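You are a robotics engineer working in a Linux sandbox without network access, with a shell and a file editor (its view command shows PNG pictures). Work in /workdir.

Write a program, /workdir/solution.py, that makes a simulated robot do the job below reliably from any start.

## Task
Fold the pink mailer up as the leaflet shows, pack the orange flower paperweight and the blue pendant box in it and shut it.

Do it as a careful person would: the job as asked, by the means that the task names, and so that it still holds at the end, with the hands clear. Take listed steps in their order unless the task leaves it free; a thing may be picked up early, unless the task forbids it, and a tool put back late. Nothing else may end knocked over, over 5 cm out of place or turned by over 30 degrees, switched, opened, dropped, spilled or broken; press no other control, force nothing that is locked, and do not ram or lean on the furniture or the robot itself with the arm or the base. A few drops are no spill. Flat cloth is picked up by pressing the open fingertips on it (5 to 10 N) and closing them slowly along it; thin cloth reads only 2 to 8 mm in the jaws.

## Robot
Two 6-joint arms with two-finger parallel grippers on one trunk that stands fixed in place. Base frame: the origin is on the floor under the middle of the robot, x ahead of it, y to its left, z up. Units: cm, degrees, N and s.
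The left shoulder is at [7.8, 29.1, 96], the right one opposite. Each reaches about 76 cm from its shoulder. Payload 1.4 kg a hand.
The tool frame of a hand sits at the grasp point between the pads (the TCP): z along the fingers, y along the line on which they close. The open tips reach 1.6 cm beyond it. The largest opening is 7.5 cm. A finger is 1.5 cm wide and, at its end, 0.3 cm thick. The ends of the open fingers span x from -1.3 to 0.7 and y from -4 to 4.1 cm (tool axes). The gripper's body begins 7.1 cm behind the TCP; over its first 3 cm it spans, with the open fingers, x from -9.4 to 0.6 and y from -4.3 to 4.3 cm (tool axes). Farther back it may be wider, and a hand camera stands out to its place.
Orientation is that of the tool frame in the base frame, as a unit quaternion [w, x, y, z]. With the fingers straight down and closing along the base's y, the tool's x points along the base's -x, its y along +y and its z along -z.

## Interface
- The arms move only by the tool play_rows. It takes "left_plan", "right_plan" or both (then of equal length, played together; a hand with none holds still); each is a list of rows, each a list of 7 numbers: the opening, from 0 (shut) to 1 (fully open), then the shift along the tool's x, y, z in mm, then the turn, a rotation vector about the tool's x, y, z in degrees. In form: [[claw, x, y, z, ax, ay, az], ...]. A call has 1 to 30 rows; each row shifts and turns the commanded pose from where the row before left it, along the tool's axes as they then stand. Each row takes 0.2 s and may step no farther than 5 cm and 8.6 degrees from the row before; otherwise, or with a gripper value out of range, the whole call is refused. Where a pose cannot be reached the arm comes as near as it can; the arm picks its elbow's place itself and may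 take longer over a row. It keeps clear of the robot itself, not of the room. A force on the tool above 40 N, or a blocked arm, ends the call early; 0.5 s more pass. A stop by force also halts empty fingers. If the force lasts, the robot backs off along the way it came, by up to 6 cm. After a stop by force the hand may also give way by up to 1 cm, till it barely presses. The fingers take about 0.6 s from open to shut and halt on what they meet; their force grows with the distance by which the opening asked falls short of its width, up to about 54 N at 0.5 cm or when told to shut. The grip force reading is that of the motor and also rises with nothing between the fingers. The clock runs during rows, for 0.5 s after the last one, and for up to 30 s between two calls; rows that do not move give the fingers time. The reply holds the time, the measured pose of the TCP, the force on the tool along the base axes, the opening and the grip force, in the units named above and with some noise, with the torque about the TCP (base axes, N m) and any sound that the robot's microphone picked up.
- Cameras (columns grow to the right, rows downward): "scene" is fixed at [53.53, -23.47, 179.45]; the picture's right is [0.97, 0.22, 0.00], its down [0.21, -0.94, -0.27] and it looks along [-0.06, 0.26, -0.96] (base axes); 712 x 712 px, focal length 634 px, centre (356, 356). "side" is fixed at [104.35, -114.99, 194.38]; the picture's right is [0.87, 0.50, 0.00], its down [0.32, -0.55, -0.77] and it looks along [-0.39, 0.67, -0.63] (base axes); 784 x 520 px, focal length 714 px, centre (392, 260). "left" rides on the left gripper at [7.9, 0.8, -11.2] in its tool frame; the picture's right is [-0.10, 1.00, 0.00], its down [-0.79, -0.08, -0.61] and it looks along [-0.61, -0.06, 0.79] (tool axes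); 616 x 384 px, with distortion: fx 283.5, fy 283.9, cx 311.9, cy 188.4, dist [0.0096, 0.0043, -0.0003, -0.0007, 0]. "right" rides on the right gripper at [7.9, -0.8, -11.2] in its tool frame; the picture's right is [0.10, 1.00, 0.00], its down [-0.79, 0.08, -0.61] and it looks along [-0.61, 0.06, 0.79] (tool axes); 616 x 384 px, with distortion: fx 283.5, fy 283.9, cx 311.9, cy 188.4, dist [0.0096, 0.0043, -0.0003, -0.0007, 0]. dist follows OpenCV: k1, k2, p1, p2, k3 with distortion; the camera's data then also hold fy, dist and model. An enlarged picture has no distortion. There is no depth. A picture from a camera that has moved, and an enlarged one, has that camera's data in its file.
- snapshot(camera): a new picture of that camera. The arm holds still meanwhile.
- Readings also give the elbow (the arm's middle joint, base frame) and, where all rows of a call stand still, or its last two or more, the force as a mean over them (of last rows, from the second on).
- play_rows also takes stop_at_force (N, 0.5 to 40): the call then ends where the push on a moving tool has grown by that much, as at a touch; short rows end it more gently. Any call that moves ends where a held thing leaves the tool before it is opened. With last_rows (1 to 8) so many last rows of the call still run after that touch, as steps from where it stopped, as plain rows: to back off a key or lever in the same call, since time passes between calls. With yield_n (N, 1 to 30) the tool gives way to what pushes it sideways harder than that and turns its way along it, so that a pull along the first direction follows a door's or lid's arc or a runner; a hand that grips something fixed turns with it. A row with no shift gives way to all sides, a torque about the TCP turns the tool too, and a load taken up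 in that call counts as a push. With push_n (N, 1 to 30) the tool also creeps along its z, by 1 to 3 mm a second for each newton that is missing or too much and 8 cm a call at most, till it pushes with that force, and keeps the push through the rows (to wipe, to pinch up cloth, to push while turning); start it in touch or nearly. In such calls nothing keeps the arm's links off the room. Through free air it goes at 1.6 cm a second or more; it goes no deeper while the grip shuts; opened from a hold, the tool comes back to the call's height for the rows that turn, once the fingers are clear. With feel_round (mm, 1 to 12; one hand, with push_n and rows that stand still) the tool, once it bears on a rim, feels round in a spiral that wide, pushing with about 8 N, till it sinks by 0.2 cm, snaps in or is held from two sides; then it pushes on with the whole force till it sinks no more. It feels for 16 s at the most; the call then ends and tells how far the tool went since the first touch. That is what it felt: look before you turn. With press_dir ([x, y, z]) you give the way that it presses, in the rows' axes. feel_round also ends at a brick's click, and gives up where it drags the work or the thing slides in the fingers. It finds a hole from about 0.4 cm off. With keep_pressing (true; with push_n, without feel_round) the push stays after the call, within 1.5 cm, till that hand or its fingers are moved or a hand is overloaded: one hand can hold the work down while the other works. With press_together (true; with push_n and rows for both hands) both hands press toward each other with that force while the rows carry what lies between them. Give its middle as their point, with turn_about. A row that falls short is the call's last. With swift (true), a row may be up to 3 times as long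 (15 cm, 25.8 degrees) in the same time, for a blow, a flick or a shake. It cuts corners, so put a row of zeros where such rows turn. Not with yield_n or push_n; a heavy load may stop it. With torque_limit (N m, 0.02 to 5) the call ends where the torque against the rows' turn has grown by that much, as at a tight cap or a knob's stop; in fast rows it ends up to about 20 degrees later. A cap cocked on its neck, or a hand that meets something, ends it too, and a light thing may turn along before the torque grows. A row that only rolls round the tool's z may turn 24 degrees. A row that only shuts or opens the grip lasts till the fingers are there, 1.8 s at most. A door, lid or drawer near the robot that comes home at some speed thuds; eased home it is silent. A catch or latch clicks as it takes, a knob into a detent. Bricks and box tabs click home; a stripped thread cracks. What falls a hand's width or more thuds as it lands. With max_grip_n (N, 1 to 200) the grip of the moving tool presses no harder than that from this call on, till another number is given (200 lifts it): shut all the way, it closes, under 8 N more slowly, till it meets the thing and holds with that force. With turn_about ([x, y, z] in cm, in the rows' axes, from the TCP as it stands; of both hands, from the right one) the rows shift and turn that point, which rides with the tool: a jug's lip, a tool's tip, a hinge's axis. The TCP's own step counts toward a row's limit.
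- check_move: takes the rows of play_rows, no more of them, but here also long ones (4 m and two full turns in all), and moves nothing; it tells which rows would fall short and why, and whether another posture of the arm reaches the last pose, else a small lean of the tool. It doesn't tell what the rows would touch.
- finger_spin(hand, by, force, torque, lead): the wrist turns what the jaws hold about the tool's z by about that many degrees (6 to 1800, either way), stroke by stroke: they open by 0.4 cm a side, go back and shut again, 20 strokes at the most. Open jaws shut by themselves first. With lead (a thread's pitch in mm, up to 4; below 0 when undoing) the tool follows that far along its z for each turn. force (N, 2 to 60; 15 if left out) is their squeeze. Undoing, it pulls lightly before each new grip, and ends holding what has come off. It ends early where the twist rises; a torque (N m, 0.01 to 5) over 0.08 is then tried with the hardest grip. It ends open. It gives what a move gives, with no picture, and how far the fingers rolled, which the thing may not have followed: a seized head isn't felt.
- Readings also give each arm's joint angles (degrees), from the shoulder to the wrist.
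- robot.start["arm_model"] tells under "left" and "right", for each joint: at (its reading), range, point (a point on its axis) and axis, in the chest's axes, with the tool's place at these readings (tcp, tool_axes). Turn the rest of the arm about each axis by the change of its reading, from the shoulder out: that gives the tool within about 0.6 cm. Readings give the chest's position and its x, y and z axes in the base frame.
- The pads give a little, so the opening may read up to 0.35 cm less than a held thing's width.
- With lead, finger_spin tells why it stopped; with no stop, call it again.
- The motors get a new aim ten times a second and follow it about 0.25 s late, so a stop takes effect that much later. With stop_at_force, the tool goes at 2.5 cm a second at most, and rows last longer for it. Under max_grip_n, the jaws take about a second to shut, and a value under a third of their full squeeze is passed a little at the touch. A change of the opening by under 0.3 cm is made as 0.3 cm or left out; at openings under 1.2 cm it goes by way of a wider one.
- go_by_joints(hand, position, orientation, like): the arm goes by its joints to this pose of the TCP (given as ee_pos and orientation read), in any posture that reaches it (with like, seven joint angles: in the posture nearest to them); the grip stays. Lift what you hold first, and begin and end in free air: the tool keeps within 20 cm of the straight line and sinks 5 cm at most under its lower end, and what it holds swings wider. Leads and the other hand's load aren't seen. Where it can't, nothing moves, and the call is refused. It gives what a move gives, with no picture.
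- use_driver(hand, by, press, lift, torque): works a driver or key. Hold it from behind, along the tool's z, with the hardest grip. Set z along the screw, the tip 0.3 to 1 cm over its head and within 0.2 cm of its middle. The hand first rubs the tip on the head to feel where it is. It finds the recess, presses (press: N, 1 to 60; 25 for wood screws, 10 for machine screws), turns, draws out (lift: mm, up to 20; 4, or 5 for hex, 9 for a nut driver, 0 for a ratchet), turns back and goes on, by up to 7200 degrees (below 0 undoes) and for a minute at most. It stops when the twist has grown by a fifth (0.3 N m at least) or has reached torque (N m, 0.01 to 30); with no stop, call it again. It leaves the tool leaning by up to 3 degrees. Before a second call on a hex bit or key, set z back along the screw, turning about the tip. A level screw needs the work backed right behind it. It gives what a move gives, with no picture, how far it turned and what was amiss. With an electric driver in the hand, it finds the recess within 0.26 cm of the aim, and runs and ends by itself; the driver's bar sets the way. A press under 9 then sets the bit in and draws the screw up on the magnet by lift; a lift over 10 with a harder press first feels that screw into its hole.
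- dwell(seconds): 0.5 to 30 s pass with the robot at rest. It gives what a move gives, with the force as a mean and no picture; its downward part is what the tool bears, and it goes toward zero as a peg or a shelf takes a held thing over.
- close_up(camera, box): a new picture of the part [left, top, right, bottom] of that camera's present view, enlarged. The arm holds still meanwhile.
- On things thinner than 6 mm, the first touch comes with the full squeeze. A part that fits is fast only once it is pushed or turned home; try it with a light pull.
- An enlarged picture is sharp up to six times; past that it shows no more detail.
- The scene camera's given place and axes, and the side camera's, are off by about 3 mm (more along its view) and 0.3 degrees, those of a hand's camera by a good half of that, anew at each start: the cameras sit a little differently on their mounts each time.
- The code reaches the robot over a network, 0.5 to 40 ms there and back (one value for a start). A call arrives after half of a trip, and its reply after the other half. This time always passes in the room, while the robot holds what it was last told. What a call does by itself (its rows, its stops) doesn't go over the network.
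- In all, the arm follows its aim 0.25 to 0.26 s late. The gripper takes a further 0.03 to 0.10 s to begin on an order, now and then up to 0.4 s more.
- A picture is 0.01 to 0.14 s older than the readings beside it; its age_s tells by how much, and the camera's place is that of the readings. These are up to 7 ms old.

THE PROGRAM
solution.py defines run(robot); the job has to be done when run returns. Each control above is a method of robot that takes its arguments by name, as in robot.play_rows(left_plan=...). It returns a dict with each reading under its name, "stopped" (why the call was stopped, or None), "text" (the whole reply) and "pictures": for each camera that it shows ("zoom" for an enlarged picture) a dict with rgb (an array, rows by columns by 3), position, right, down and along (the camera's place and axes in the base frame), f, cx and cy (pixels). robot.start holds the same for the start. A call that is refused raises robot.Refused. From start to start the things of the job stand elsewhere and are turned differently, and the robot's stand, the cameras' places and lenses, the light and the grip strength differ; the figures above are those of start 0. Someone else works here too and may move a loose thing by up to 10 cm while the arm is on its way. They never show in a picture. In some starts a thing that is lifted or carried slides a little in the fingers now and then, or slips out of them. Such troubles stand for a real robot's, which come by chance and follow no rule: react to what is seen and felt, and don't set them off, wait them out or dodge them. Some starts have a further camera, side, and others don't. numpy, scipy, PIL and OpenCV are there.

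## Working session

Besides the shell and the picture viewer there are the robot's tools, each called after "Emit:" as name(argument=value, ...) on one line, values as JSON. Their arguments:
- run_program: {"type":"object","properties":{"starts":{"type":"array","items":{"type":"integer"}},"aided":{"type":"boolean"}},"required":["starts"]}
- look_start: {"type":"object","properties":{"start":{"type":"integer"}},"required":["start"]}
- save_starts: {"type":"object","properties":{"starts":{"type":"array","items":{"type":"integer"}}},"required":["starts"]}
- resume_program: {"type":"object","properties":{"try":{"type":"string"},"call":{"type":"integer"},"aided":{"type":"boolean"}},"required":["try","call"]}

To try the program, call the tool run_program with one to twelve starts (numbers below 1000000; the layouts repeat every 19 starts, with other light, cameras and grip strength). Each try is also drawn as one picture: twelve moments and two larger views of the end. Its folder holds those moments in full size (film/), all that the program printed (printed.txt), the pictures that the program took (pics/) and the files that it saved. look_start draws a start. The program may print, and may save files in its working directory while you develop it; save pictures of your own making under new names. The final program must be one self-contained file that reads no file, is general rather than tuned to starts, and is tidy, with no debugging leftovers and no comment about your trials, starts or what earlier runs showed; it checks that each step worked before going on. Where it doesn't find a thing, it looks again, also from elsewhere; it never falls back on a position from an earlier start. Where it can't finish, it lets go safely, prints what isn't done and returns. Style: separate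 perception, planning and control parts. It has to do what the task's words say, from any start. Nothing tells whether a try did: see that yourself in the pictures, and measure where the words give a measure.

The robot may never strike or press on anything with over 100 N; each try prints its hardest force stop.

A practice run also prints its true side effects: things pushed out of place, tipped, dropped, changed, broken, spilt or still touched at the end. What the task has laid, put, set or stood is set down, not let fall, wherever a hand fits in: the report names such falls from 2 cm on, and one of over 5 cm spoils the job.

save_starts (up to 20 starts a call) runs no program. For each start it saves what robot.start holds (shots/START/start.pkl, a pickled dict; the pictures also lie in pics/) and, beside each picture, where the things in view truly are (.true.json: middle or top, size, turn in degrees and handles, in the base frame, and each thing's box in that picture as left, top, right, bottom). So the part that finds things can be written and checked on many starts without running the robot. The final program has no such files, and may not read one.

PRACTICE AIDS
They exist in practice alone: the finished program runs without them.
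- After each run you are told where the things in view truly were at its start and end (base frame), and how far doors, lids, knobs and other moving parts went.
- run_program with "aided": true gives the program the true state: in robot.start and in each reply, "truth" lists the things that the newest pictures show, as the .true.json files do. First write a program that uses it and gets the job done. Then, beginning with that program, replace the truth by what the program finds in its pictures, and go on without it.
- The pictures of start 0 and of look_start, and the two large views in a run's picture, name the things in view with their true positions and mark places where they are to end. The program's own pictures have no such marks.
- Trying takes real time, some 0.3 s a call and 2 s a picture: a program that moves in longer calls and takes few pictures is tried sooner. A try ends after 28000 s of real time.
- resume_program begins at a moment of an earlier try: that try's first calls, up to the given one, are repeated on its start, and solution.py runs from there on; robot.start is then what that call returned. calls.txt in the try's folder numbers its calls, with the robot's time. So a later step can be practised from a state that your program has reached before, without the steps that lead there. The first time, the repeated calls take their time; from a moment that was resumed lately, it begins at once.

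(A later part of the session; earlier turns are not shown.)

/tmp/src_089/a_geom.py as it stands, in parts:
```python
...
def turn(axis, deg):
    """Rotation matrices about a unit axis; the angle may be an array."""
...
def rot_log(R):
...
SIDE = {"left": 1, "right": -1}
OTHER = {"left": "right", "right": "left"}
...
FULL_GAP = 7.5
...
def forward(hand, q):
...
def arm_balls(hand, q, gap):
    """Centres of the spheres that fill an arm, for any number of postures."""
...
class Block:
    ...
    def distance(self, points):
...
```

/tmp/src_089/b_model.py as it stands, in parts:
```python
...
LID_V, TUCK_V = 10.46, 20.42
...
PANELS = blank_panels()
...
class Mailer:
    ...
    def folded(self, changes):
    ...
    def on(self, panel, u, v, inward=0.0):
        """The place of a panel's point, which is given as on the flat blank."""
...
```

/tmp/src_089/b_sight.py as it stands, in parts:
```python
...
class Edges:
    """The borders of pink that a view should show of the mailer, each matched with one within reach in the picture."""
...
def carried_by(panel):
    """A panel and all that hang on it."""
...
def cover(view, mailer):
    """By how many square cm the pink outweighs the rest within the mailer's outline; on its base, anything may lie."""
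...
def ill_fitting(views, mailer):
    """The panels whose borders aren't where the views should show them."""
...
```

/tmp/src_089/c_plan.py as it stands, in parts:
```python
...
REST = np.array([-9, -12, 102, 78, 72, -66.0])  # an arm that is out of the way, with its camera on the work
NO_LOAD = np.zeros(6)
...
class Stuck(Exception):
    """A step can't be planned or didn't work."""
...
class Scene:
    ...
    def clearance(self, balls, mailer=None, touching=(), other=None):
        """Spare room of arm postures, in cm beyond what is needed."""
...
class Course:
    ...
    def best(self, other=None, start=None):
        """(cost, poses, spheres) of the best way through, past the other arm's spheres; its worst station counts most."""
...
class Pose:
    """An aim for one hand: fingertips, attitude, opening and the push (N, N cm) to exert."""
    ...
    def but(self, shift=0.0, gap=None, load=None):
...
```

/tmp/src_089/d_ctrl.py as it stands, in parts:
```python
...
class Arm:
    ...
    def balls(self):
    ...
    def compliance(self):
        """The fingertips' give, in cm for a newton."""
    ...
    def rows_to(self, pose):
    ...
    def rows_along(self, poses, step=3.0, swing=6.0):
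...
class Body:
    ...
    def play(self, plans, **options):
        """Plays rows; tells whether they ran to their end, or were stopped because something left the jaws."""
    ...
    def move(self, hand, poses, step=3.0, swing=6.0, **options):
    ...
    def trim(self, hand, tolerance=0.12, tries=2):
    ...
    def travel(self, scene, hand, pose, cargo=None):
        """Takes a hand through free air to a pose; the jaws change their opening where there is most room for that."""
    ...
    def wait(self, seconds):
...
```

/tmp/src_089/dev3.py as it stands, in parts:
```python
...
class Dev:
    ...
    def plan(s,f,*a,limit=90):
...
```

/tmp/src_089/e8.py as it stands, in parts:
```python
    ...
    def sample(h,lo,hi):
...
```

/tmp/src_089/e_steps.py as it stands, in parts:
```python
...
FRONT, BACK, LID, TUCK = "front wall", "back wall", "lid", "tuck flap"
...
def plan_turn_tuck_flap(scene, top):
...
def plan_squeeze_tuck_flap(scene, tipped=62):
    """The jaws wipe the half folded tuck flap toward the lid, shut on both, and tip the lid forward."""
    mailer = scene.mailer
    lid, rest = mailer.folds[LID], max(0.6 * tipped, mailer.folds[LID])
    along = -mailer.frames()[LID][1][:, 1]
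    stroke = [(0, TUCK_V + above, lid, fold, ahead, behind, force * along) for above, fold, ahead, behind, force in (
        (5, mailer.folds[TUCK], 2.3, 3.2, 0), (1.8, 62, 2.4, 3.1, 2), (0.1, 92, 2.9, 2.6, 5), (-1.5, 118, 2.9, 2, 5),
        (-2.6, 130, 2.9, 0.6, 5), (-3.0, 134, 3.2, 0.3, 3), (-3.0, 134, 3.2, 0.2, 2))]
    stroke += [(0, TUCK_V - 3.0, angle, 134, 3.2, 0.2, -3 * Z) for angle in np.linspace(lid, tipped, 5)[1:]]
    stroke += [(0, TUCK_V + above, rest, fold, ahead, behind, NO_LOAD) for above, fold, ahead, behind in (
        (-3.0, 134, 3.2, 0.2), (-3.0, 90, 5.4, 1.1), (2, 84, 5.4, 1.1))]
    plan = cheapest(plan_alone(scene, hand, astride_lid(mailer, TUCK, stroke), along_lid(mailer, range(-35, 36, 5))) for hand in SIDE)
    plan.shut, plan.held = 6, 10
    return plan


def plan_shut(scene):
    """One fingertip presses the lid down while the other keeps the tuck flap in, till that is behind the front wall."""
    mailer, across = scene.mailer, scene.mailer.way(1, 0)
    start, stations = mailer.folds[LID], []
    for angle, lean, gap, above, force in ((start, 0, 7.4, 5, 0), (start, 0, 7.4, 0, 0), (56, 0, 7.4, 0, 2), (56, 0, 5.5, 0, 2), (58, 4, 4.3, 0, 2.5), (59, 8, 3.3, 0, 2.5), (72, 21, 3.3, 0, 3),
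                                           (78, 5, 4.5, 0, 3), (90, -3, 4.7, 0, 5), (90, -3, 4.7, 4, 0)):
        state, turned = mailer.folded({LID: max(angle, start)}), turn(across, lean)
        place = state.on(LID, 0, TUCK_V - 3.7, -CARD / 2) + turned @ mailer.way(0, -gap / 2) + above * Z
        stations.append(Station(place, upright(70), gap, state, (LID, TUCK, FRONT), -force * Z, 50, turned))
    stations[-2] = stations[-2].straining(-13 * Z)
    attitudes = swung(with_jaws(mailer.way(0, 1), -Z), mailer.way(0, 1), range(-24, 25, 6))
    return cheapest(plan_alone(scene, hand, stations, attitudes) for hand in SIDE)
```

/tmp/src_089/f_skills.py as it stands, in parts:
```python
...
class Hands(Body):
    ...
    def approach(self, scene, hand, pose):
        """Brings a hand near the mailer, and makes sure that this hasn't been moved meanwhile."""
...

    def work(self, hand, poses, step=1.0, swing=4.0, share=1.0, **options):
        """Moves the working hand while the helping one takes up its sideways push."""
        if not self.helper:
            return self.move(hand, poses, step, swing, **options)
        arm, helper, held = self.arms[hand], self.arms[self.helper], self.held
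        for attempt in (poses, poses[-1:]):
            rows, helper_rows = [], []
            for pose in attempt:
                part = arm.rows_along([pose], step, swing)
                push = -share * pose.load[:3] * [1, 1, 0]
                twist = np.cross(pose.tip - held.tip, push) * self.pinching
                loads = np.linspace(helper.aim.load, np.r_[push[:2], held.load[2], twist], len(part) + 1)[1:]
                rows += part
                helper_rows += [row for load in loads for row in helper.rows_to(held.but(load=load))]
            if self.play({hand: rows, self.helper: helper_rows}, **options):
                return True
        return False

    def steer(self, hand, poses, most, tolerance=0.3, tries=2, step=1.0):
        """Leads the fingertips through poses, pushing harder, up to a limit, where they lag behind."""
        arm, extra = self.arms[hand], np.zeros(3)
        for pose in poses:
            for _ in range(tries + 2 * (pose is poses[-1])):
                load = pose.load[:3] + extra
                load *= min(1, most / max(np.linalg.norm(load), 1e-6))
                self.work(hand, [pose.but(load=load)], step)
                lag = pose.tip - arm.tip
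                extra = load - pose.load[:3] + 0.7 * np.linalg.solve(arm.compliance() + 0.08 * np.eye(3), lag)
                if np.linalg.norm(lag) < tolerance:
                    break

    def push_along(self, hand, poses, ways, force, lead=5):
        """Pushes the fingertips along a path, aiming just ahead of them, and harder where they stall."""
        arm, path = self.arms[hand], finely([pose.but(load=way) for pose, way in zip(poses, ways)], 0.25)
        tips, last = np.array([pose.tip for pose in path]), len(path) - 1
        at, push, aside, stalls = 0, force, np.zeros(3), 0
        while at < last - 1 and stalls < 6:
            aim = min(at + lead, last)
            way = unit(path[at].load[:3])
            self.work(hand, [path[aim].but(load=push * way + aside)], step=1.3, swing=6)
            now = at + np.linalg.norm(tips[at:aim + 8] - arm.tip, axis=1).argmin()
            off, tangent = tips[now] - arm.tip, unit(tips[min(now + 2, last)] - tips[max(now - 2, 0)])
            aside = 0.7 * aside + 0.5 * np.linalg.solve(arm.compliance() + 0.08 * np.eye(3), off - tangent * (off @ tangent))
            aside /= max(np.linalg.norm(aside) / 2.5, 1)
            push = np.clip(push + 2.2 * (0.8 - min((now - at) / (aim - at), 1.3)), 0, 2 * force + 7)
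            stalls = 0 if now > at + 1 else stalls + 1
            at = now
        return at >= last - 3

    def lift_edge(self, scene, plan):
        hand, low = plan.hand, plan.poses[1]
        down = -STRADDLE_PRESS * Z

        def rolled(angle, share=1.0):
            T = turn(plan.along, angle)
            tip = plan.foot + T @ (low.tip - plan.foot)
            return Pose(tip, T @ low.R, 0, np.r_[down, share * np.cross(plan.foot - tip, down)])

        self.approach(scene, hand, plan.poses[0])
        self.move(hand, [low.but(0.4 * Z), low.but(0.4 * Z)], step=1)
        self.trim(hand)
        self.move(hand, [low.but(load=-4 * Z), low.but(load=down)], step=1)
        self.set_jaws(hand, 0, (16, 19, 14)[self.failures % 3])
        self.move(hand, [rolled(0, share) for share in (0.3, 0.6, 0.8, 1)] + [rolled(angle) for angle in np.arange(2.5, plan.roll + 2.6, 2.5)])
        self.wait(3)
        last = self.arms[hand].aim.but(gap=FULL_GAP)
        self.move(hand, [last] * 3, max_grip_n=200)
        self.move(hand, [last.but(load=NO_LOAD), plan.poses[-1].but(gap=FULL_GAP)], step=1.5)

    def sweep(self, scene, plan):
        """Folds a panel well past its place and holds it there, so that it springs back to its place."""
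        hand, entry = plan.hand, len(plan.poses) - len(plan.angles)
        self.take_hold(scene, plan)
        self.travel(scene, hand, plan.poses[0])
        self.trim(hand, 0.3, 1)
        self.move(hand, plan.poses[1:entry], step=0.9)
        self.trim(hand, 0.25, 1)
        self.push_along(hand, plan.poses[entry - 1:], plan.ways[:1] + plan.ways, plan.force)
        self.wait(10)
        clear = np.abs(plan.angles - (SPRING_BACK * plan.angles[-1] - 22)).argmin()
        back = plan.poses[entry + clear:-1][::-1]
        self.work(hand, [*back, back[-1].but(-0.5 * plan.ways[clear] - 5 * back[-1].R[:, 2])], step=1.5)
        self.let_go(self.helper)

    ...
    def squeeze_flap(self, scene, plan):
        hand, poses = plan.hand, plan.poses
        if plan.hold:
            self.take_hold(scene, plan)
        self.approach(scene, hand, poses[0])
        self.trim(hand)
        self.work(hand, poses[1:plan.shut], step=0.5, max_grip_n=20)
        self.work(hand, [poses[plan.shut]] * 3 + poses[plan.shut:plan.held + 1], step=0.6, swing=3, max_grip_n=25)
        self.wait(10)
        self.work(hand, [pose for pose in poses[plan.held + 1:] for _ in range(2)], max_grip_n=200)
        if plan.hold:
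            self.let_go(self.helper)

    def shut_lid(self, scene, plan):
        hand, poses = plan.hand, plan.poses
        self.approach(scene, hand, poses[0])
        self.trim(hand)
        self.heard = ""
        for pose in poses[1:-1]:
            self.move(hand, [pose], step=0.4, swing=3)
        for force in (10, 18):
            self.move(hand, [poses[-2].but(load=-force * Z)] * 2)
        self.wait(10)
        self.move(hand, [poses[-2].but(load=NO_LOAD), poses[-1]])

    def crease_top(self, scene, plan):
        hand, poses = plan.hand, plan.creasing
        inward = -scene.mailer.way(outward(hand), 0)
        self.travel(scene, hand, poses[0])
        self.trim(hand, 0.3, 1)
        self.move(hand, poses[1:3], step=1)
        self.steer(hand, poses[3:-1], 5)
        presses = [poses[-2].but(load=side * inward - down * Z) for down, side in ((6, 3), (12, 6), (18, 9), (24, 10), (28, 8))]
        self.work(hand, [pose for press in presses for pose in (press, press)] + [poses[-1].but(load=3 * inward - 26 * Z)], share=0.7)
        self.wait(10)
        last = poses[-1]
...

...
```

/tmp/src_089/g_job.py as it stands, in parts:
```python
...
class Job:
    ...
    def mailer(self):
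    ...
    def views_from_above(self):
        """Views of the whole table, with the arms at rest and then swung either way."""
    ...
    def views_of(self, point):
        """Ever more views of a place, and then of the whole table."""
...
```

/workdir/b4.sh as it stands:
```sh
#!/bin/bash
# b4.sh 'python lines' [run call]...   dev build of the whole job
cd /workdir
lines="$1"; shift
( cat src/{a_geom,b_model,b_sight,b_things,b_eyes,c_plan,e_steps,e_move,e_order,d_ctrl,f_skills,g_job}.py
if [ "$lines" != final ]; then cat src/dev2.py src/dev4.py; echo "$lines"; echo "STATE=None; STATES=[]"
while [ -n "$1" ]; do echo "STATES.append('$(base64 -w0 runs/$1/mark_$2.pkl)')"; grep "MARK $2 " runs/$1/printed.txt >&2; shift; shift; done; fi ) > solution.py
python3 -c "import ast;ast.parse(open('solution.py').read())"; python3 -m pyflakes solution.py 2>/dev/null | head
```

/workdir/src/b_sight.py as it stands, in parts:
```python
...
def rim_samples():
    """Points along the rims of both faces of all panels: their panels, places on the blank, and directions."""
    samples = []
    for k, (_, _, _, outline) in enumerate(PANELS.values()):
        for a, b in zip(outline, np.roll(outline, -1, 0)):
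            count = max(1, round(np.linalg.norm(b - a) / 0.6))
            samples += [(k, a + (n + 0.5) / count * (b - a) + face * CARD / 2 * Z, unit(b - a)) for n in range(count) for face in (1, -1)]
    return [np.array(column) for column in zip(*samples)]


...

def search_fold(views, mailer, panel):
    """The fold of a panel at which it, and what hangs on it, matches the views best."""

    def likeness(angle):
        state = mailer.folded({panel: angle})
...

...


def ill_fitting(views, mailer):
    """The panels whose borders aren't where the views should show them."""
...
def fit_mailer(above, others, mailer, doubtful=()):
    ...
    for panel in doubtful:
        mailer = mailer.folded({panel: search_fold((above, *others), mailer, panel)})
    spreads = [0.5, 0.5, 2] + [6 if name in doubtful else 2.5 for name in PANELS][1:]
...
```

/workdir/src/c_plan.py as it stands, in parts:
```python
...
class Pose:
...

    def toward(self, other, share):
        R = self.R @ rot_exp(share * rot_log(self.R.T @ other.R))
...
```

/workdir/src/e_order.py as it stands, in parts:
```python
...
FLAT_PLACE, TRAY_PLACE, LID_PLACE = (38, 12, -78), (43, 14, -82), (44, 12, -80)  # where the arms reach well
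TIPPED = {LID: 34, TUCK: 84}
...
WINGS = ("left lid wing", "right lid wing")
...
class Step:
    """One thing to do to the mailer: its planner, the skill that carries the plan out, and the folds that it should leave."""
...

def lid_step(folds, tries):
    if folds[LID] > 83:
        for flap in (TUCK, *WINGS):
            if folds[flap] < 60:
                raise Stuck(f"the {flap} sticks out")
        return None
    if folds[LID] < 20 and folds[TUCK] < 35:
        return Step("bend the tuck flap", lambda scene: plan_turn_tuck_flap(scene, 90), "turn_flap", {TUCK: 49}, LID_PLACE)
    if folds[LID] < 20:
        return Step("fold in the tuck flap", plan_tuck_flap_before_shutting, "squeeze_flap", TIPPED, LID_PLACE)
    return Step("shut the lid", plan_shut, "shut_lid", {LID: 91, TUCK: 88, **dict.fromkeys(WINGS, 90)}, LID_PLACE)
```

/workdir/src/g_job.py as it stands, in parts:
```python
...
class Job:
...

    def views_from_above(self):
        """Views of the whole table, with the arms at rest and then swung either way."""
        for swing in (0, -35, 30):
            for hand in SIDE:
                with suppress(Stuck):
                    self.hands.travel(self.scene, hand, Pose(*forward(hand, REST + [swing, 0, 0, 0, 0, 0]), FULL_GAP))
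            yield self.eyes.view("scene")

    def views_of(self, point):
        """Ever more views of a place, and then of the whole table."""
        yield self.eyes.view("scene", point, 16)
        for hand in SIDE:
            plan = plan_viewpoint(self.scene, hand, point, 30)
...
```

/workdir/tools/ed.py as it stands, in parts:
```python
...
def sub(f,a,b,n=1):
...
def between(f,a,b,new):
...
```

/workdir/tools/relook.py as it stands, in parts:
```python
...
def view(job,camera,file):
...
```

```bash
cd /workdir; ./py 60 <<'EOF'
from ed import *
sub('e_steps','''        (-2.6, 130, 2.9, 0.6, 5), (-3.0, 134, 3.2, 0.3, 3), (-3.0, 134, 3.2, 0.2, 2))]
    stroke += [(0, TUCK_V - 3.0, angle, 134, 3.2, 0.2, -3 * Z) for angle in np.linspace(lid, tipped, 5)[1:]]
    stroke += [(0, TUCK_V + above, rest, fold, ahead, behind, NO_LOAD) for above, fold, ahead, behind in (
        (-3.0, 134, 3.2, 0.2), (-3.0, 90, 5.4, 1.1), (2, 84, 5.4, 1.1))]''','''        (-2.8, 130, 3.0, 0.6, 5), (-4, 136, 3.3, 0.3, 3), (-4, 136, 3.3, 0.2, 2))]
    stroke += [(0, TUCK_V - 4, angle, 136, 3.3, 0.2, -3 * Z) for angle in np.linspace(lid, tipped, 5)[1:]]
    stroke += [(0, TUCK_V + above, rest, fold, ahead, behind, NO_LOAD) for above, fold, ahead, behind in (
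        (-4, 136, 3.3, 0.2), (-3.3, 90, 5.4, 1.1), (2, 84, 5.4, 1.1))]''')
between('e_steps','    start, stations = mailer.folds[LID], []\n','        place = state.on(LID, 0, TUCK_V - 3.7','''    start, stations = mailer.folds[LID], []
    stroke = [(start, 0, 7.4, 5, 0), (start, 0, 7.4, 0, 0)]
    if start < 60 or start + mailer.folds[TUCK] < 158:
        tucking = (50, 0, 7.4, 2), (50, 0, 5.5, 2), (51, 0, 4.3, 3), (52, 1, 3.3, 3), (64, 10, 3.4, 4), (77, 15, 3.6, 5)
        stroke += [(angle, max(lean, min(start - 51, 12)), gap, 0, force) for angle, lean, gap, force in tucking]
    for angle, lean, gap, above, force in stroke + [(82, 5, 4.6, 0, 5), (90, -3, 4.7, 0, 6), (90, -3, 7.4, 4, 0)]:
        state, turned = mailer.folded({LID: max(angle, start)}), turn(across, lean)
''')
EOF
sed -n 444,462p src/e_steps.py; cat tools/ed.py; sed -n 125,191p src/e_move.py; cat src/b_things.py
```

```text
def plan_shut(scene):
    """One fingertip presses the lid down while the other keeps the tuck flap in, till that is behind the front wall."""
    mailer, across = scene.mailer, scene.mailer.way(1, 0)
    start, stations = mailer.folds[LID], []
    stroke = [(start, 0, 7.4, 5, 0), (start, 0, 7.4, 0, 0)]
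    if start < 60 or start + mailer.folds[TUCK] < 158:
        tucking = (50, 0, 7.4, 2), (50, 0, 5.5, 2), (51, 0, 4.3, 3), (52, 1, 3.3, 3), (64, 10, 3.4, 4), (77, 15, 3.6, 5)
        stroke += [(angle, max(lean, min(start - 51, 12)), gap, 0, force) for angle, lean, gap, force in tucking]
    for angle, lean, gap, above, force in stroke + [(82, 5, 4.6, 0, 5), (90, -3, 4.7, 0, 6), (90, -3, 7.4, 4, 0)]:
        state, turned = mailer.folded({LID: max(angle, start)}), turn(across, lean)
        place = state.on(LID, 0, TUCK_V - 3.7, -CARD / 2) + turned @ mailer.way(0, -gap / 2) + above * Z
        stations.append(Station(place, upright(70), gap, state, (LID, TUCK, FRONT), -force * Z, 50, turned))
    stations[-2] = stations[-2].straining(-13 * Z)
    attitudes = swung(with_jaws(mailer.way(0, 1), -Z), mailer.way(0, 1), range(-24, 25, 6))
    return cheapest(plan_alone(scene, hand, stations, attitudes) for hand in SIDE)
def _p(f): return f if '/' in f or '.' in f else f'/workdir/src/{f}.py'
def sub(f,a,b,n=1):
    f=_p(f); s=open(f).read(); assert s.count(a)>=1,(f,a); open(f,'w').write(s.replace(a,b) if n==0 else s.replace(a,b,n))
def between(f,a,b,new):
    f=_p(f); s=open(f).read(); i=s.index(a); j=s.index(b,i+1) if b else len(s); open(f,'w').write(s[:i]+new+s[j:])
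LEANS = np.arange(-60, 61, 4)
BESIDE_FINGERS = ("board", "base", BOX, WEIGHT, *(name for name in PANELS if name.startswith(("left", "right")) and "wing" not in name))


def grasp_options(scene, hand, foot, yaws, gap, short, tips=(0,)):
    """For each lean of the hand, the cheapest way to hold a thing that stands at a place: costs, attitudes and fingertips.

    The jaws close along one of the yaws, so far short of the thing's middle; tips are angles by which it may be out of level.
    """
    tips = np.array(tips, float)[:, None]
    R = turn(Z, yaws) @ turn(X, LEANS[:, None, None] + tips) @ with_jaws(X, -Z)[0]
    points = foot + 0.7 * R[..., 2] - short * unit(R[..., 2] * [1, 1, 0]) + (1.1 + short / 6 + 3 * sin(np.abs(tips)))[..., None] * Z
    cost = (tips / 5) ** 2
    for place in (points, points + (TABLE + CARRYING - foot[2]) * Z):
        q, spare = inverse(hand, place, R)
        room = scene.clearance(arm_balls(hand, q, gap), None, BESIDE_FINGERS, RESTING[OTHER[hand]])
        cost = cost + tightness((spare - 7) / 5) + tightness(room) + crowding(scene, place, R, gap)
    best = np.arange(len(LEANS)), *np.unravel_index(cost.reshape(len(LEANS), -1).argmin(1), cost.shape[1:])
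    return cost[best], R[best], points[best]


def crowding(scene, points, R, gap):
    """The cost of fingers that come down close to an item that they aren't meant for."""
    fingers = np.array([points + s * (gap / 2 + 0.3) * R[..., 1] for s in (1, -1)])
    return sum(beyond(-scene.things[name].distance(fingers).min(0), -1.2, 0.5) for name in SEATS if name in scene.things)


def plan_carry(scene, item, foot, yaws, askew=0):
    """A hand takes an item, with its jaws askew by an angle, and sets it down at a place, turned to one of some yaws."""
    others = scene.without(item.name)
    width = 2 * (item.outline @ [cos(askew), sin(askew)]).max() if askew % 90 == 0 else 2 * item.outline[:, 0].max() / cos(askew) + 0.7
    both_ways = lambda yaws: np.r_[yaws, np.add(yaws, 180)] + askew
    own, plans = range(0, 180, 20) if item.name == WEIGHT else [item.yaw], []
    for hand, short in product(SIDE, (0, 2.4) if item.name == BOX and askew == 0 else (0,)):
        up = grasp_options(others, hand, item.foot, both_ways(own), FULL_GAP, short)
        down = grasp_options(others, hand, foot, both_ways(yaws), width + 1, short, (0, -7, 7, -14, 14))
        cost = up[0] + down[0] + (LEANS / 25) ** 2 + 5 * short
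        take, put = (Pose(points[cost.argmin()], R[cost.argmin()], FULL_GAP) for _, R, points in (up, down))
        raised = lambda pose, place: pose.but((TABLE + CARRYING - place[2]) * Z)
        plans.append(Plan(cost.min(), hand, [raised(take, item.foot), take, raised(put, foot), put]))
    plan = cheapest(plans)
    corners = (item.corners() - plan.poses[1].tip) @ plan.poses[1].R
    plan.item, plan.foot, plan.width, plan.others = item, foot, width, others
    plan.cargo = np.linspace(corners, np.roll(corners, 2, 0), 5).reshape(-1, 3)
    return plan


def plan_packing(scene, item):
    return plan_carry(scene, item, scene.mailer.at(*SEATS[item.name], CARD), [scene.mailer.yaw])


def plan_parking(scene, item):
    """Sets an item down on the table where it is easy to take."""
    spots = np.array([(x, y, TABLE) for x in range(30, 53, 3) for y in range(-42, 43, 3)])
    room = np.min([block.distance(spots + Z) for block in scene.things.values()] + [*scene.mailer.distances(spots + Z).values()], 0)
    cost = beyond(-room, -12, 1.5) + beyond(scene.table.distance(spots), -7, 0.5) + np.abs(spots[:, 0] - 43) / 3 + np.linalg.norm(spots - item.foot, axis=1) / 4
    spot = spots[cost.argmin()]
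    facing = np.degrees(np.arctan2(spot[1] - np.copysign(30, spot[1]), spot[0])) - 90
    plans = []
    for askew, doubt in ((0, 0), (12, 5), (-12, 5), (24, 15), (-24, 15), (90, 30))[:6 if item.name == BOX else 1]:
        plans.append(plan_carry(scene, item, spot, facing + np.array([-30, 0, 30]), askew))
        plans[-1].cost += doubt
    plan = cheapest(plans)
    turned = plan.poses[3].R @ plan.poses[1].R.T @ item.axes
    parked = Thing(item.name, spot, np.degrees(np.arctan2(turned[1, 0], turned[0, 0])))
    plan.cost = max(plan.cost, plan_packing(scene, parked).cost) + 15
    return plan


# ============================================================================ perception: the other things

WEIGHT, BOX = "orange flower paperweight", "blue pendant box"
BOARD_HALF, BOARD_HEIGHT = (11, 6.5), 1.1
SHAPES = {  # outline and height
    "board": (np.array([(1, 1), (-1, 1), (-1, -1), (1, -1)]) * BOARD_HALF, BOARD_HEIGHT),
    BOX: (np.array([(1, 1), (-1, 1), (-1, -1), (1, -1)]) * [2.5, 3.5], 2.0),
    WEIGHT: (2.2 * np.array([(cos(a), sin(a)) for a in range(0, 360, 15)]), 2.2),
}
LEAFLET_SLANT, TABLE_WIDTH = 30, 111
DRAWINGS = np.array([(10.1, 5.5), (-10.3, 5.3)] + [(x, 14.3) for x in (-15.3, -5.2, 4.9)] + [(x, 21.9) for x in (-15.3, -5.2, 4.9, 15)])


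class Thing:
    """An upright prism, and the middle of its foot."""

    def __init__(self, name, foot, yaw):
        self.name, self.foot, self.yaw, self.axes = name, np.array(foot, float), yaw, turn(Z, yaw)
        self.outline, self.height = SHAPES[name]

    def corners(self):
        return self.foot + np.array([(x, y, z) for x, y in self.outline for z in (0, self.height)]) @ self.axes.T

    def block(self):
        return Block([*self.outline.min(0), 0], [*self.outline.max(0), self.height], self.foot, self.axes)


def fit_thing(view, name, pixels, level):
    """The thing on a level whose outline fits a patch best, and by how many cm it misses."""
    ways = np.array([(cos(a), sin(a)) for a in range(0, 360, 10)]).T
    middle = view.on_level((pixels.min(0) + pixels.max(0)) / 2, level + SHAPES[name][1] / 2)
    extent, scale = (pixels @ ways).max(0), view.depth(middle) / view.f
    thing = lambda x: Thing(name, (x[0], x[1], level), x[2])
    misses = lambda x: ((view.project(thing(x).corners()) @ ways).max(0) - extent) * scale
    best = min((least_squares(misses, [*middle[:2], yaw], loss="soft_l1", f_scale=0.15) for yaw in (0, 45, 90, 135)), key=lambda fit: fit.cost)
    return thing(best.x), np.abs(best.fun).mean()


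def purple(view):
    return (view.blue > 1.2 * view.green) & (view.red > 0.97 * view.green) & (view.blue > 1.08 * view.red)


def find_board(view, known=None):
    """The board that the items are offered on; the known one if what shows of it still fits that."""
    for pixels in patches(opened(purple(view), 3))[:1]:
        felt = view.on_level(pixels, TABLE + BOARD_HEIGHT)
        middle, (length, width), yaw = cv2.minAreaRect(np.float32(felt[:, :2]))
        if min(length, width) > 9 and not (known and known.block().distance(felt).max() < 0.6):
            return Thing("board", (*middle, TABLE), yaw + 90 * (width > length))
    return known


def find_item(view, name, level, tray):
    """The paperweight or the box, or None; level gives the height of what carries a thing at a place, tray the tray's rim."""
    red, green, blue = view.red, view.green, view.blue
    if name == WEIGHT:
        colours = [(red > (1 + 1.9 * tint) * green) & (green > (1 + tint) * blue) & (red > 0.45) for tint in (0.15, 0.06)]
    else:
        colours = [(blue > (1 + 2.5 * tint) * red) & (green > (1 + tint) * red) & (blue > 0.25) for tint in (0.1, 0.035)]
    width = max(3, 2 * round(0.25 * view.f / (view.eye[2] - TABLE)) + 1)
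    backdrop = np.zeros(red.shape, np.uint8)
    for pixels in patches(opened(purple(view), 3))[:1] + [np.int32(view.project(tray))] * bool(view.depth(tray).min() > 2):
        cv2.fillConvexPoly(backdrop, cv2.convexHull(pixels), 1)
    pale = (cv2.erode(backdrop, np.ones((3, 3))) > 0) & (green > 0.88 * blue) & (green > 0.86 * red) & (green > 0.8)  # print or glare
    fits = []
    for colour in colours:
        for pixels in patches(cv2.morphologyEx(np.uint8(opened(colour, 3) | opened(colour | pale, width)), cv2.MORPH_CLOSE, np.ones((5, 5))))[:8]:
            if colours[1][pixels[:, 1], pixels[:, 0]].mean() > 0.12:
                fits.append(fit_thing(view, name, cv2.convexHull(pixels)[:, 0], level(view.on_level(pixels.mean(0), TABLE + 2))))
    thing, miss = min(fits, key=lambda fit: fit[1], default=(None, 9))
    return thing if miss < 0.3 else None


def find_leaflet(view, mailer):
    """The leaflet's stand as an obstacle, or None; it is known by the places of its drawings."""
    drawings = np.array([pixels.mean(0) for pixels in patches(opened(view.pink > 0.25, 5), 60) if len(pixels) * (view.depth(mailer.origin) / view.f) ** 2 < 150])
    axes = turn(Z, np.arange(-170, -9)) @ turn(X, -LEAFLET_SLANT)
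    layouts, options = np.insert(DRAWINGS, 1, 0, 1) @ transpose(axes), [(2.6, None, None)]
    for spot, k in product(drawings[:4], range(len(DRAWINGS))):
        feet = view.on_level(spot, TABLE + layouts[0, k, 2]) - layouts[:, k]
        misses = np.linalg.norm(view.project(feet[:, None] + layouts)[..., None, :] - drawings, axis=-1).min(-1) * view.depth(feet)[:, None] / view.f
        misses = np.minimum(misses, 4).mean(1)
        options.append((misses.min(), feet[misses.argmin()], axes[misses.argmin()]))
    _, foot, axes = min(options, key=lambda option: option[0])
    return None if foot is None else Block((-21, 0, 0), (21, 25, 31), foot, axes)


def find_table(view, leaflet, middle):
    """The table's near right corner and its axes: along the front edge to the right, to the back, and up.

    Where the right edge is out of view, it is reckoned from a place that is about midway along the table.
    """
    facing = round(np.degrees(np.arctan2(leaflet.axes[1, 0], leaflet.axes[0, 0])))
    board = cv2.dilate(np.uint8(opened(purple(view), 5)), np.ones((31, 31))) > 0
    wood = opened((view.vivid > 0.2) & (view.green > 1.1 * view.blue), 7) & ~board
    top = cv2.blur(np.float32((view.bright > 0.6) & (view.vivid < 0.15)), (3, 3))
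    beyond_it = np.maximum(wood, 0.35 * opened(view.bright < 0.4, 7))
    along, back, options = np.arange(80, -40.0, -1), np.arange(-40, 60.0), []
    for yaw in range(facing - 25, facing + 26):
        axes = turn(Z, yaw)
        places = middle + along[:, None, None] * axes[:, 0] + back[:, None] * axes[:, 1]
        on, off = (view.read(layer, view.project(places)) for layer in (top, beyond_it))
        right, front = (on[2:] * off[:-2]).sum(1)[:40], (on[:, 2:] * off[:, :-2]).sum(0)[:40]
        right = np.maximum(right, 8 * (along[1:41] == TABLE_WIDTH // 2))
        options.append((right.max() + front.max(), places[right.argmax() + 1, front.argmax() + 1], axes))
    return max(options, key=lambda option: option[0])[1:]
```

```bash
cd /workdir; ./py 60 <<'EOF'
from ed import *
between('f_skills','    def work(self, hand, poses','    def steer(','''    def work(self, hand, poses, step=1.0, swing=4.0, share=1.0, **options):
        """Moves the working hand, on past stops for card that leaves the jaws, while a helping hand takes up its sideways push."""
        arm = self.arms[hand]
        for _ in range(4):
            plans = {name: [] for name in (hand, self.helper) if name}
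            for pose in poses:
                rows = arm.rows_along([pose], step, swing)
                plans[hand] += rows
                if self.helper:
                    plans[self.helper] += self.rows_to_resist(pose.tip, -share * pose.load[:3] * [1, 1, 0], len(rows))
            if self.play(plans, **options):
                return
            poses = poses[np.argmin([pose.distance(arm.aim.but(gap=arm.gap)) for pose in poses]):]

    def rows_to_resist(self, point, push, count):
        """Rows in which the helping hand builds up a push that acts at a point."""
        helper, held = self.arms[self.helper], self.held
        twist = np.cross(point - held.tip, push) * self.pinching
        loads = np.linspace(helper.aim.load, np.r_[push[:2], held.load[2], twist], count + 1)[1:]
        return [row for load in loads for row in helper.rows_to(held.but(load=load))]

''')
sub('c_plan','''    def toward(self, other, share):''','''    def distance(self, other):
        return np.linalg.norm(other.tip - self.tip) + np.linalg.norm(rot_log(self.R.T @ other.R)) / 15 + abs(other.gap - self.gap) / 2

    def toward(self, other, share):''')
sub('f_skills','''        last = self.arms[hand].aim.but(gap=FULL_GAP)
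        self.move(hand, [last] * 3, max_grip_n=200)
        self.move(hand, [last.but(load=NO_LOAD), plan.poses[-1].but(gap=FULL_GAP)], step=1.5)
''','''        last, gap = self.arms[hand].aim, min(self.arms[hand].gap + 0.7, FULL_GAP)
        easing = [last.but(gap=gap + share * (FULL_GAP - gap), load=(1 - share) * last.load) for share in (0, 0, 0.15, 0.3, 0.45, 0.6, 0.8, 1)]
        self.move(hand, [*easing, plan.poses[-1].but(gap=FULL_GAP)], step=1.5, max_grip_n=200)
''')
sub('f_skills','''        self.move(hand, plan.poses[1:entry], step=0.9)
        self.trim(hand, 0.25, 1)
        self.push_along(''','''        self.move(hand, plan.poses[1:entry], step=0.9)
        self.trim(hand, 0.25, 1)
        if self.steer(hand, plan.poses[entry - 1:entry], 2 * plan.force + 2, tolerance=0.45) > 1:
            raise Stuck(f"the fingertips didn't get behind the {plan.panel}")
        self.push_along(''')
between('f_skills','    def steer(','    def push_along(','''    def steer(self, hand, poses, most, tolerance=0.3, tries=2, step=1.0):
        """Leads the fingertips through poses, pushing harder, up to a limit, where they lag behind; gives the lag that is left."""
        arm, extra = self.arms[hand], np.zeros(3)
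        for pose in poses:
            for _ in range(tries + 2 * (pose is poses[-1])):
                load = pose.load[:3] + extra
                load *= min(1, most / max(np.linalg.norm(load), 1e-6))
                self.work(hand, [pose.but(load=load)], step)
                lag = pose.tip - arm.tip
                extra = load - pose.load[:3] + 0.7 * np.linalg.solve(arm.compliance() + 0.08 * np.eye(3), lag)
                if np.linalg.norm(lag) < tolerance:
                    break
        return np.linalg.norm(lag)

''')
sub('f_skills','''        self.work(hand, [poses[plan.shut]] * 3 + poses''','''        self.steer(hand, poses[plan.shut - 1:plan.shut], 9, tolerance=0.45)
        self.work(hand, [poses[plan.shut]] * 3 + poses''')
between('f_skills','    def shut_lid(','    def crease_top(','''    def shut_lid(self, scene, plan):
        hand, (above, near, *closing, away) = plan.hand, plan.poses
        self.approach(scene, hand, above)
        self.trim(hand)
        self.move(hand, [near], step=0.6, max_grip_n=25)
        self.steer(hand, closing, 9, step=0.4)
        self.work(hand, [closing[-1].but(load=-force * Z) for force in (10, 10, 18, 18)])
        self.wait(10)
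        self.work(hand, [closing[-1].but(load=NO_LOAD)] + [away.but(-3.7 * Z)] * 3 + [away], max_grip_n=200)

''')
between('e_order','def lid_step(',None,'''def lid_step(folds, tries):
    name = "fold in the tuck flap"
    if folds[LID] > 83:
        for flap in (TUCK, *WINGS):
            if folds[flap] < (60 if flap == TUCK else 35):
                raise Stuck(f"the {flap} sticks out")
        return None
    if folds[LID] < 20 and folds[TUCK] < 35:
        return Step("bend the tuck flap", lambda scene: plan_turn_tuck_flap(scene, 90), "turn_flap", {TUCK: 49}, LID_PLACE)
    if folds[LID] < 20 or folds[LID] < 60 and folds[TUCK] < 76 and tries[name] < 2 + tries["shut the lid"]:
        return Step(name, plan_tuck_flap_before_shutting, "squeeze_flap", {**TIPPED, LID: max(folds[LID], TIPPED[LID])}, LID_PLACE)
    return Step("shut the lid", plan_shut, "shut_lid", {LID: 91, TUCK: 88, **dict.fromkeys(WINGS, 90)}, LID_PLACE)
''')
sub('b_sight','''    samples = []
    for k, (_, _, _, outline) in enumerate(PANELS.values()):''','''    samples, by_a_slit = [], lambda point: 5.2 < abs(point[1]) < 5.6 and 8.4 < abs(point[0]) < 13.3
    for k, (_, _, _, outline) in enumerate(PANELS.values()):''')
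sub('b_sight','''    return [np.array(column) for column in zip(*samples)]''','''    return [np.array(column) for column in zip(*(sample for sample in samples if not by_a_slit(sample[1])))]''')
sub('b_sight','''their panels, places on the blank, and directions."""''','''their panels, places on the blank, and directions.

    The slits between the ears and the side flaps are left out, because they look pink themselves.
    """''')
between('b_sight','def search_fold(','def ill_fitting(','''def fold_options(mailer, panel):
    """The folds that a panel may have, each with those that may go with it."""
    lowest = 0 if PANELS[panel][0] == "base" else -52 if "ear" in panel or panel == "lid" else -12
    for angle in np.arange(lowest, 121, 2 if panel in ("back wall", "lid") else 4):
        yield {panel: angle}
        if panel == "lid" and 60 < angle < 88:
            yield {panel: angle, "tuck flap": np.interp(angle, [60, 68, 91], [107, 102, 88])}
        if "outer wall" in panel and angle < 70:
            yield from (dict(zip(carried_by(panel), (angle, *folds))) for folds in ((0, 25), (55, 36)))


def search_fold(views, mailer, panel):
    """The mailer with a panel so folded that it, and what hangs on it, matches the views best."""

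    def likeness(state):
        matches = np.concatenate([Edges(state, view, 0.25, PANELS if panel == "lid" else carried_by(panel)).matches for view in views])
        return (matches - 0.35).sum() + 0.7 * sum(cover(view, state) for view in views) - abs(state.folds[panel] - mailer.folds[panel]) / 20

    return max((mailer.folded(folds) for folds in fold_options(mailer, panel)), key=likeness)


''')
sub('b_sight','''        mailer = mailer.folded({panel: search_fold((above, *others), mailer, panel)})''','''        mailer = search_fold((above, *others), mailer, panel)''')
between('g_job','    def views_from_above(','    def views_of(','''    def views_from_above(self):
        """Views of the whole table, with the arms at rest and then swung either way, where there is room for that."""
        for swing in (0, 30, -35):
            for hand in SIDE:
                posture = REST + [swing, 0, 0, 0, 0, 0]
                other = self.hands.arms[OTHER[hand]].balls()
                if swing == 0 or (self.scene.table or swing > 0) and self.scene.clearance(arm_balls(hand, posture, FULL_GAP), other=other) > 2:
                    with suppress(Stuck):
                        self.hands.travel(self.scene, hand, Pose(*forward(hand, posture), FULL_GAP))
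            yield self.eyes.view("scene")

''')
EOF
grep -n "search_fold" -r tools src/dev*.py | head; cat tools/regress.py tools/relook.py; grep -n "\.work(" src/f_skills.py | grep -v "^\S*\s*self.work" 
```

```text
"""refits the looks of runs: regress.py run..."""
from relook import *
def cases(run):
    lines=open(f'/workdir/runs/{run}/printed.txt').read().split('\n'); prev=None; step=None; out=[]
    for k,l in enumerate(lines):
        if l.startswith('MARK'):
            c=int(l.split()[1]); job=load(run,c)
            if hasattr(job,'guess'): out.append((run,c,*job.guess))
            elif prev is not None:
                g=prev.mailer.put(truth(run,c).place+[-.1,.1,.3]); d=[]
                if lines[k+1].startswith(('STEP','STAGE','STUCK')) or not lines[k+1]:
                    f=[None,None,front_wall_step,back_wall_step,ear_step,lambda a,b:side_step(a,b,prev.hands.locked),None,wing_step,lid_step]
                    s=f[job.at] and f[job.at](prev.mailer.folds,Counter())
                    if s: g=g.folded(s.folds); d=list(s.folds)
                out.append((run,c,g,d))
            prev=job
    return out
def one(case):
    run,c,g,d=case; job,V,F=look_views(run,c); t=truth(run,c); t0=time.time(); m=fit_mailer(V[0],V[1:],g,d)
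    e={k:m.folds[k]-v for k,v in t.folds.items() if abs(m.folds[k]-v)>5 and not('top' in k or 'inner' in k and v>50)}
    return f'{run} {c} {time.time()-t0:.0f}s {(m.place-t.place).round(1)} {short(e)} [{short({k:t.folds[k]+1e-9 for k in e})}]' if e else None
if __name__=='__main__':
    import multiprocessing as mp
    C=[c for r in sys.argv[1:] for c in cases(r) if c[3]]
    with mp.Pool(2) as p: R=p.map(one,C,1)
    print('\n'.join(r for r in R if r)); print(len(C),'looks')
"""replays the pictures of a look"""
import os; os.environ['OMP_NUM_THREADS']=os.environ['OPENBLAS_NUM_THREADS']='1'
import sys; sys.path.insert(0,'/workdir/tools')
from lib import *
def pictures(run):
    L=[l.split() for l in open(f'/workdir/runs/{run}/calls.txt')]; calls=[int(l[0]) for l in L if l[3] in('snapshot','close_up')]
    files=[f for f in sorted(glob.glob(f'/workdir/runs/{run}/pics/*.png'),key=lambda f:int(f.split('/')[-1].split('_')[0])) if '/000_' not in f]
    return dict(zip(calls[::-1],files[::-1]))
class Replay:
    def __init__(s,files): s.files=list(files)
    def snapshot(s,camera): return {'pictures':{camera:pic(s.files.pop(0))}}
    def close_up(s,camera,box): return {'pictures':{'zoom':pic(s.files.pop(0))}}
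def view(job,camera,file):
    job.eyes.robot=Replay([file]); job.eyes.window=lambda *a:None; return job.eyes.view(camera)
def truth(run,call): return marked(run,call)
def look_views(run,call):
    job=load(run,call); P=pictures(run); c=call-('scene' in P[call].split('/')[-1])
    return job,[view(job,cam,P[k]) for cam,k in zip(('scene','left','right'),range(c-2,c+1))],[P[k] for k in range(c-2,c+1)]
```

```bash
cd /workdir; ./b4.sh '' ; (timeout 3000 python3 tools/regress.py 089_start45 089_start41 089_start48 089_start39 089_start46 089_start38 > /tmp/regress1.txt 2>&1 &) ; python3 tools/log.py 089_start46 513 530 | cut -c1-220; grep -n -A14 "STAGE pack" runs/089_start46/printed.txt | cut -c1-200
```

```text
514 take_item>travel
516 carry>take_item |R 20.8,15.0,4.4 lag 0.0,0.4,0.1 ld 0,0,0 f -1,4,-3 g 7.45/0
517 take_item>trim |R 20.7,15.1,3.6 lag 0.2,0.3,0.9 ld 0,0,0 f -1,15,-1 g 7.45/0
518 take_item>trim |R 20.8,15.1,3.8 lag 0.1,0.3,0.7 ld 0,0,0 f -1,2,3 g 7.45/0
520 carry>take_item |R 20.7,15.7,2.3 lag 0.2,-0.1,-0.6 ld 0,0,0 f 0,-1,-3 g 7.45/0
521 take_item>trim |R 20.7,15.6,1.9 lag 0.2,-0.0,-0.2 ld 0,0,0 f -2,13,-3 g 7.45/0
522 take_item>set_jaws |R 20.8,15.7,1.9 lag 0.1,-0.1,-0.2 ld 0,0,0 f 1,-2,-3 g 5.06/12
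523 carry>take_item |R 20.8,15.4,6.8 lag 0.2,0.3,1.0 ld 0,0,0 f -0,2,4 g 7.45/0
524 release>let_go |R 23.7,14.3,10.3 lag 0.1,0.0,0.8 ld 0,0,0 f 2,-14,0 g 7.45/0
525 rest>travel
106:STAGE pack the paperweight and the pendant box
107-  plan right 11
108-LOOK [ 40.11  10.48 -81.81] FW=90 BW=89 L=-1 RFE=85 RBE=90 ROW=91 RWT=53 RIW=120 RLW=-1 LFE=88 LBE=90 LOW=90 LWT=71 LIW=121 cpu 3.4
109-TRUE [ 39.8  10.3 -82. ] FW=89 BW=90 L=-1 RFE=89 RBE=89 ROW=90 RWT=80 RIW=99 RLW=-1 LFE=89 LBE=89 LOW=90 LWT=80 LIW=99 | err [0.31 0.18 0.19] RFE=-5 RWT=-27 RIW=21 LWT=-9 LIW=22
110-MARK 494  stage 6 t 0 real 1800
111-   find_place [ 43  14 -82] cpu 32.7
112-  move to [ 43  14 -82]
113-   plan_move (array([ 43.,  14., -82.]), 'left', np.float64(0.9), [array([-3.  , -5.15,  3.3 ])]) cpu 0.3
114-   in_place [-0.01 -0.   -0.02] 0.80 162
115-LOOK [ 42.73  13.55 -82.48] FW=91 BW=90 RFE=85 RBE=90 ROW=90 RWT=53 RIW=120 RLW=-1 LFE=88 LBE=90 LOW=90 LWT=70 LIW=121 cpu 3.7
116-TRUE [ 42.4  13.3 -83. ] FW=90 BW=90 RFE=89 RBE=89 ROW=90 RWT=80 RIW=99 RLW=-1 LFE=89 LBE=89 LOW=90 LWT=80 LIW=99 | err [0.33 0.25 0.52] RFE=-5 RWT=-27 RIW=21 LWT=-10 LIW=22
117-MARK 513  stage 6 t 0 real 1900
118-  plan right 42
119-Trying to pack: the jaws missed the blue pendant box
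120-LOOK [ 42.74  13.56 -82.5 ] FW=91 BW=90 RFE=85 RBE=90 ROW=90 RWT=53 RIW=120 RLW=-1 LFE=88 LBE=90 LOW=90 LWT=70 LIW=121 cpu 3.5
```

```bash
cd /workdir; grep -n -A40 "STAGE pack" runs/089_start38/printed.txt | grep -v "^[0-9]*-TRUE\|^[0-9]*-LOOK" | cut -c1-200; sed -n 600,620p runs/089_start38/calls.txt; cat src/b_eyes.py
```

```text
144:STAGE pack the paperweight and the pendant box
145-  plan right 10
146-Trying to pack: the orange flower paperweight isn't where it was
149-MARK 602  stage 6 t 0 real 2302
150-  plan right 10
151-Trying to pack: the orange flower paperweight isn't where it was
154-MARK 613  stage 6 t 0 real 2331
155-  plan right 10
156-Trying to pack: the orange flower paperweight isn't where it was
159-MARK 624  stage 6 t 0 real 2362
160-  plan right 10
161-Trying to pack: the orange flower paperweight isn't where it was
164-MARK 635  stage 6 t 0 real 2391
165-  plan right 10
166-Trying to pack: the orange flower paperweight isn't where it was
169-MARK 646  stage 6 t 0 real 2422
170-  plan right 10
171-Trying to pack: the orange flower paperweight isn't where it was
174-MARK 657  stage 6 t 0 real 2454
175-  plan right 10
176-Trying to pack: the orange flower paperweight isn't where it was
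179-MARK 668  stage 6 t 0 real 2485
180-  plan right 10
181-Trying to pack: the orange flower paperweight isn't where it was
184-MARK 679  stage 6 t 0 real 2518
600 1104.4 s close_up
601 1104.4 s close_up
602 1106.5 s snapshot
603 1107.2 s close_up
604 1107.4 s close_up
605 1111.8 s play_rows
606 1111.8 s snapshot
607 1112.2 s snapshot
608 1113.9 s play_rows
609 1117.1 s play_rows
610 1117.2 s close_up
611 1117.3 s close_up
612 1117.4 s close_up
613 1119.5 s snapshot
614 1120.3 s close_up
615 1120.5 s close_up
616 1124.9 s play_rows
617 1124.9 s snapshot
618 1125.3 s snapshot
619 1127.1 s play_rows
620 1130.3 s play_rows


# ============================================================================ perception: the cameras


FINGER_ENDS = np.array([(0.6, 3.97, 0.05), (0.6, -3.97, 0.05)])  # of open fingers, as the hand's camera sees them


def find_finger_end(view, near):
    """The pixel at which a dark finger ends against something light; not a number where there is no such end."""
    u, v = np.int32(near)
    window = view.bright[v - 16:v + 30, u - 20:u + 21]
    dark, light = np.percentile(window[-5:], 15), np.median(window[:4])
    cover = np.clip((0.75 * light + 0.25 * dark - window) / max(0.5 * (light - dark), 0.01), 0, 1)
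    widths, rows = cover.sum(1), np.arange(len(cover))
    if light < 2.2 * dark or widths[:3].max() > 1:
        return np.full(2, np.nan)
    end = np.interp(2.5, np.maximum.accumulate(widths), rows)
    middles = cover @ np.arange(41) / np.maximum(widths, 0.1)
    return np.array([u - 20 + np.interp(end + np.arange(2, 7), rows, middles).mean(), v - 16 + end])


class Eyes:
    """Takes pictures, and knows by how much the cameras' given places are off."""

    def __init__(self, robot, arms):
        self.robot, self.arms = robot, arms
        self.lenses = {camera: View(robot.start["pictures"][camera]) for camera in ("scene", *SIDE)}
        self.errors = {camera: np.zeros(6) for camera in self.lenses}
        self.mounts = {}
        for hand, arm in arms.items():
            view, (tip, R) = self.lenses[hand], arm.read_pose
            self.mounts[hand] = (view.eye - tip) @ R, R.T @ view.axes

    def corrected(self, camera, view, error, misreading=None):
        """A view from where its camera truly is."""
        view = copy.copy(view)
        if camera in SIDE:
            (tip, R), (place, axes) = (misreading or self.arms[camera].misreading).true_pose(view.joints), self.mounts[camera]
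            view.eye, view.axes = tip + R @ place, R @ axes
        view.eye, view.axes = view.eye + view.axes @ error[:3], view.axes @ rot_exp(error[3:])
        return view

    def window(self, camera, around, half):
        """The part of a camera's picture that reaches so far round a point."""
        lens = copy.copy(self.lenses[camera])
        if camera in SIDE:
            (tip, R), (place, axes) = self.arms[camera].pose, self.mounts[camera]
            lens.eye, lens.axes = tip + R @ place, R @ axes
        middle, reach = lens.project(around), half * lens.f / lens.depth(around)
        box = np.clip([middle - reach, middle + reach], 0, lens.size)
        return [int(edge) for edge in box.ravel()] if (box[1] - box[0]).min() > 40 else None

    def as_given(self, camera, around=None, half=0.0):
        """A camera's whole view, or an enlarged part of it."""
        box = half and self.window(camera, around, half)
        view = View(self.robot.close_up(camera=camera, box=box)["pictures"]["zoom"] if box else self.robot.snapshot(camera=camera)["pictures"][camera])
        if camera in SIDE:
            place, axes = self.mounts[camera]
            R = view.axes @ axes.T
            view.joints = inverse(camera, view.eye - R @ place, R)[0] - JOINT_PLAY * self.arms[camera].rub
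        return view

    def view(self, camera, around=None, half=0.0):
        return self.corrected(camera, self.as_given(camera, around, half), self.errors[camera])

    def view_of(self, mailer, camera="scene"):
        points = rim_points(mailer, slice(None))[0]
        middle = (points.min(0) + points.max(0)) / 2
        return self.view(camera, middle, np.linalg.norm(points - middle, axis=1).max() + 2)

    def in_place(self, mailer):
        """Whether the mailer still lies where it is taken to be."""
        view = self.view_of(mailer)
        seen = fit_place(view, mailer)
        share, count = agreement(view, seen)
        return count < 40 or share > 0.4 and np.linalg.norm(seen.origin - mailer.origin) < 0.45 and abs(seen.yaw - mailer.yaw) < 2

    def mounting_error(self, hand, views):
        """How far a hand's camera sits from its given place, by where it sees the open fingers, and how unsure that is."""
        (place, axes), lens = self.mounts[hand], self.lenses[hand]
        ends = (FINGER_ENDS - place) @ axes
        pixels = lambda shift: lens.centre + lens.f * (ends - shift)[:, :2] / (ends - shift)[:, 2:]
        seen = np.array([[find_finger_end(view, near) for near in pixels(0)] for view in views]).reshape(-1, 2, 2)
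        if np.isfinite(seen).sum(0).min() < 2:
            return np.zeros(3), 0.2
        return least_squares(lambda shift: (pixels(shift) - np.nanmedian(seen, 0)).ravel(), np.zeros(3)).x, 0.04

    def calibrate(self, mailer, shots):
        """Finds the cameras' errors and the arms' misreadings for which pictures, as given, all show the same mailer."""
        mounts = {hand: self.mounting_error(hand, [view for camera, view in shots if camera == hand]) for hand in SIDE}

        def parts(x):
            errors, misreadings = {"scene": x[3:9]}, {"scene": None}
            for hand, values in zip(SIDE, x[9:].reshape(2, 15)):
                errors[hand], misreadings[hand] = values[:6] + np.r_[mounts[hand][0], 0, 0, 0], Misreading(hand, values[6:12], values[12:])
            return errors, misreadings

        def model(x):
            state, (errors, misreadings) = nudged(mailer, x[:3]), parts(x)
            return [(state, self.corrected(camera, view, errors[camera], misreadings[camera])) for camera, view in shots]

        spreads = [1, 1, 1, 0.3, 0.3, 0.5, 0.3, 0.3, 0.3]
        for hand in SIDE:
            spreads += [mounts[hand][1]] * 3 + [0.17] * 3 + [0.4] * 3 + [2.5] * 3 + [0.4, 0.3, 0.2]
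        x = adjust(model, spreads, (4, 4, 3, 2, 1.4, 1, 0.7, 0.5, 0.4, 0.3, 0.3))
        self.errors, misreadings = parts(x)
        for hand, arm in self.arms.items():
            arm.learn(misreadings[hand])
        return [agreement(view, state, 0.5)[0] for state, view in model(x)]
```

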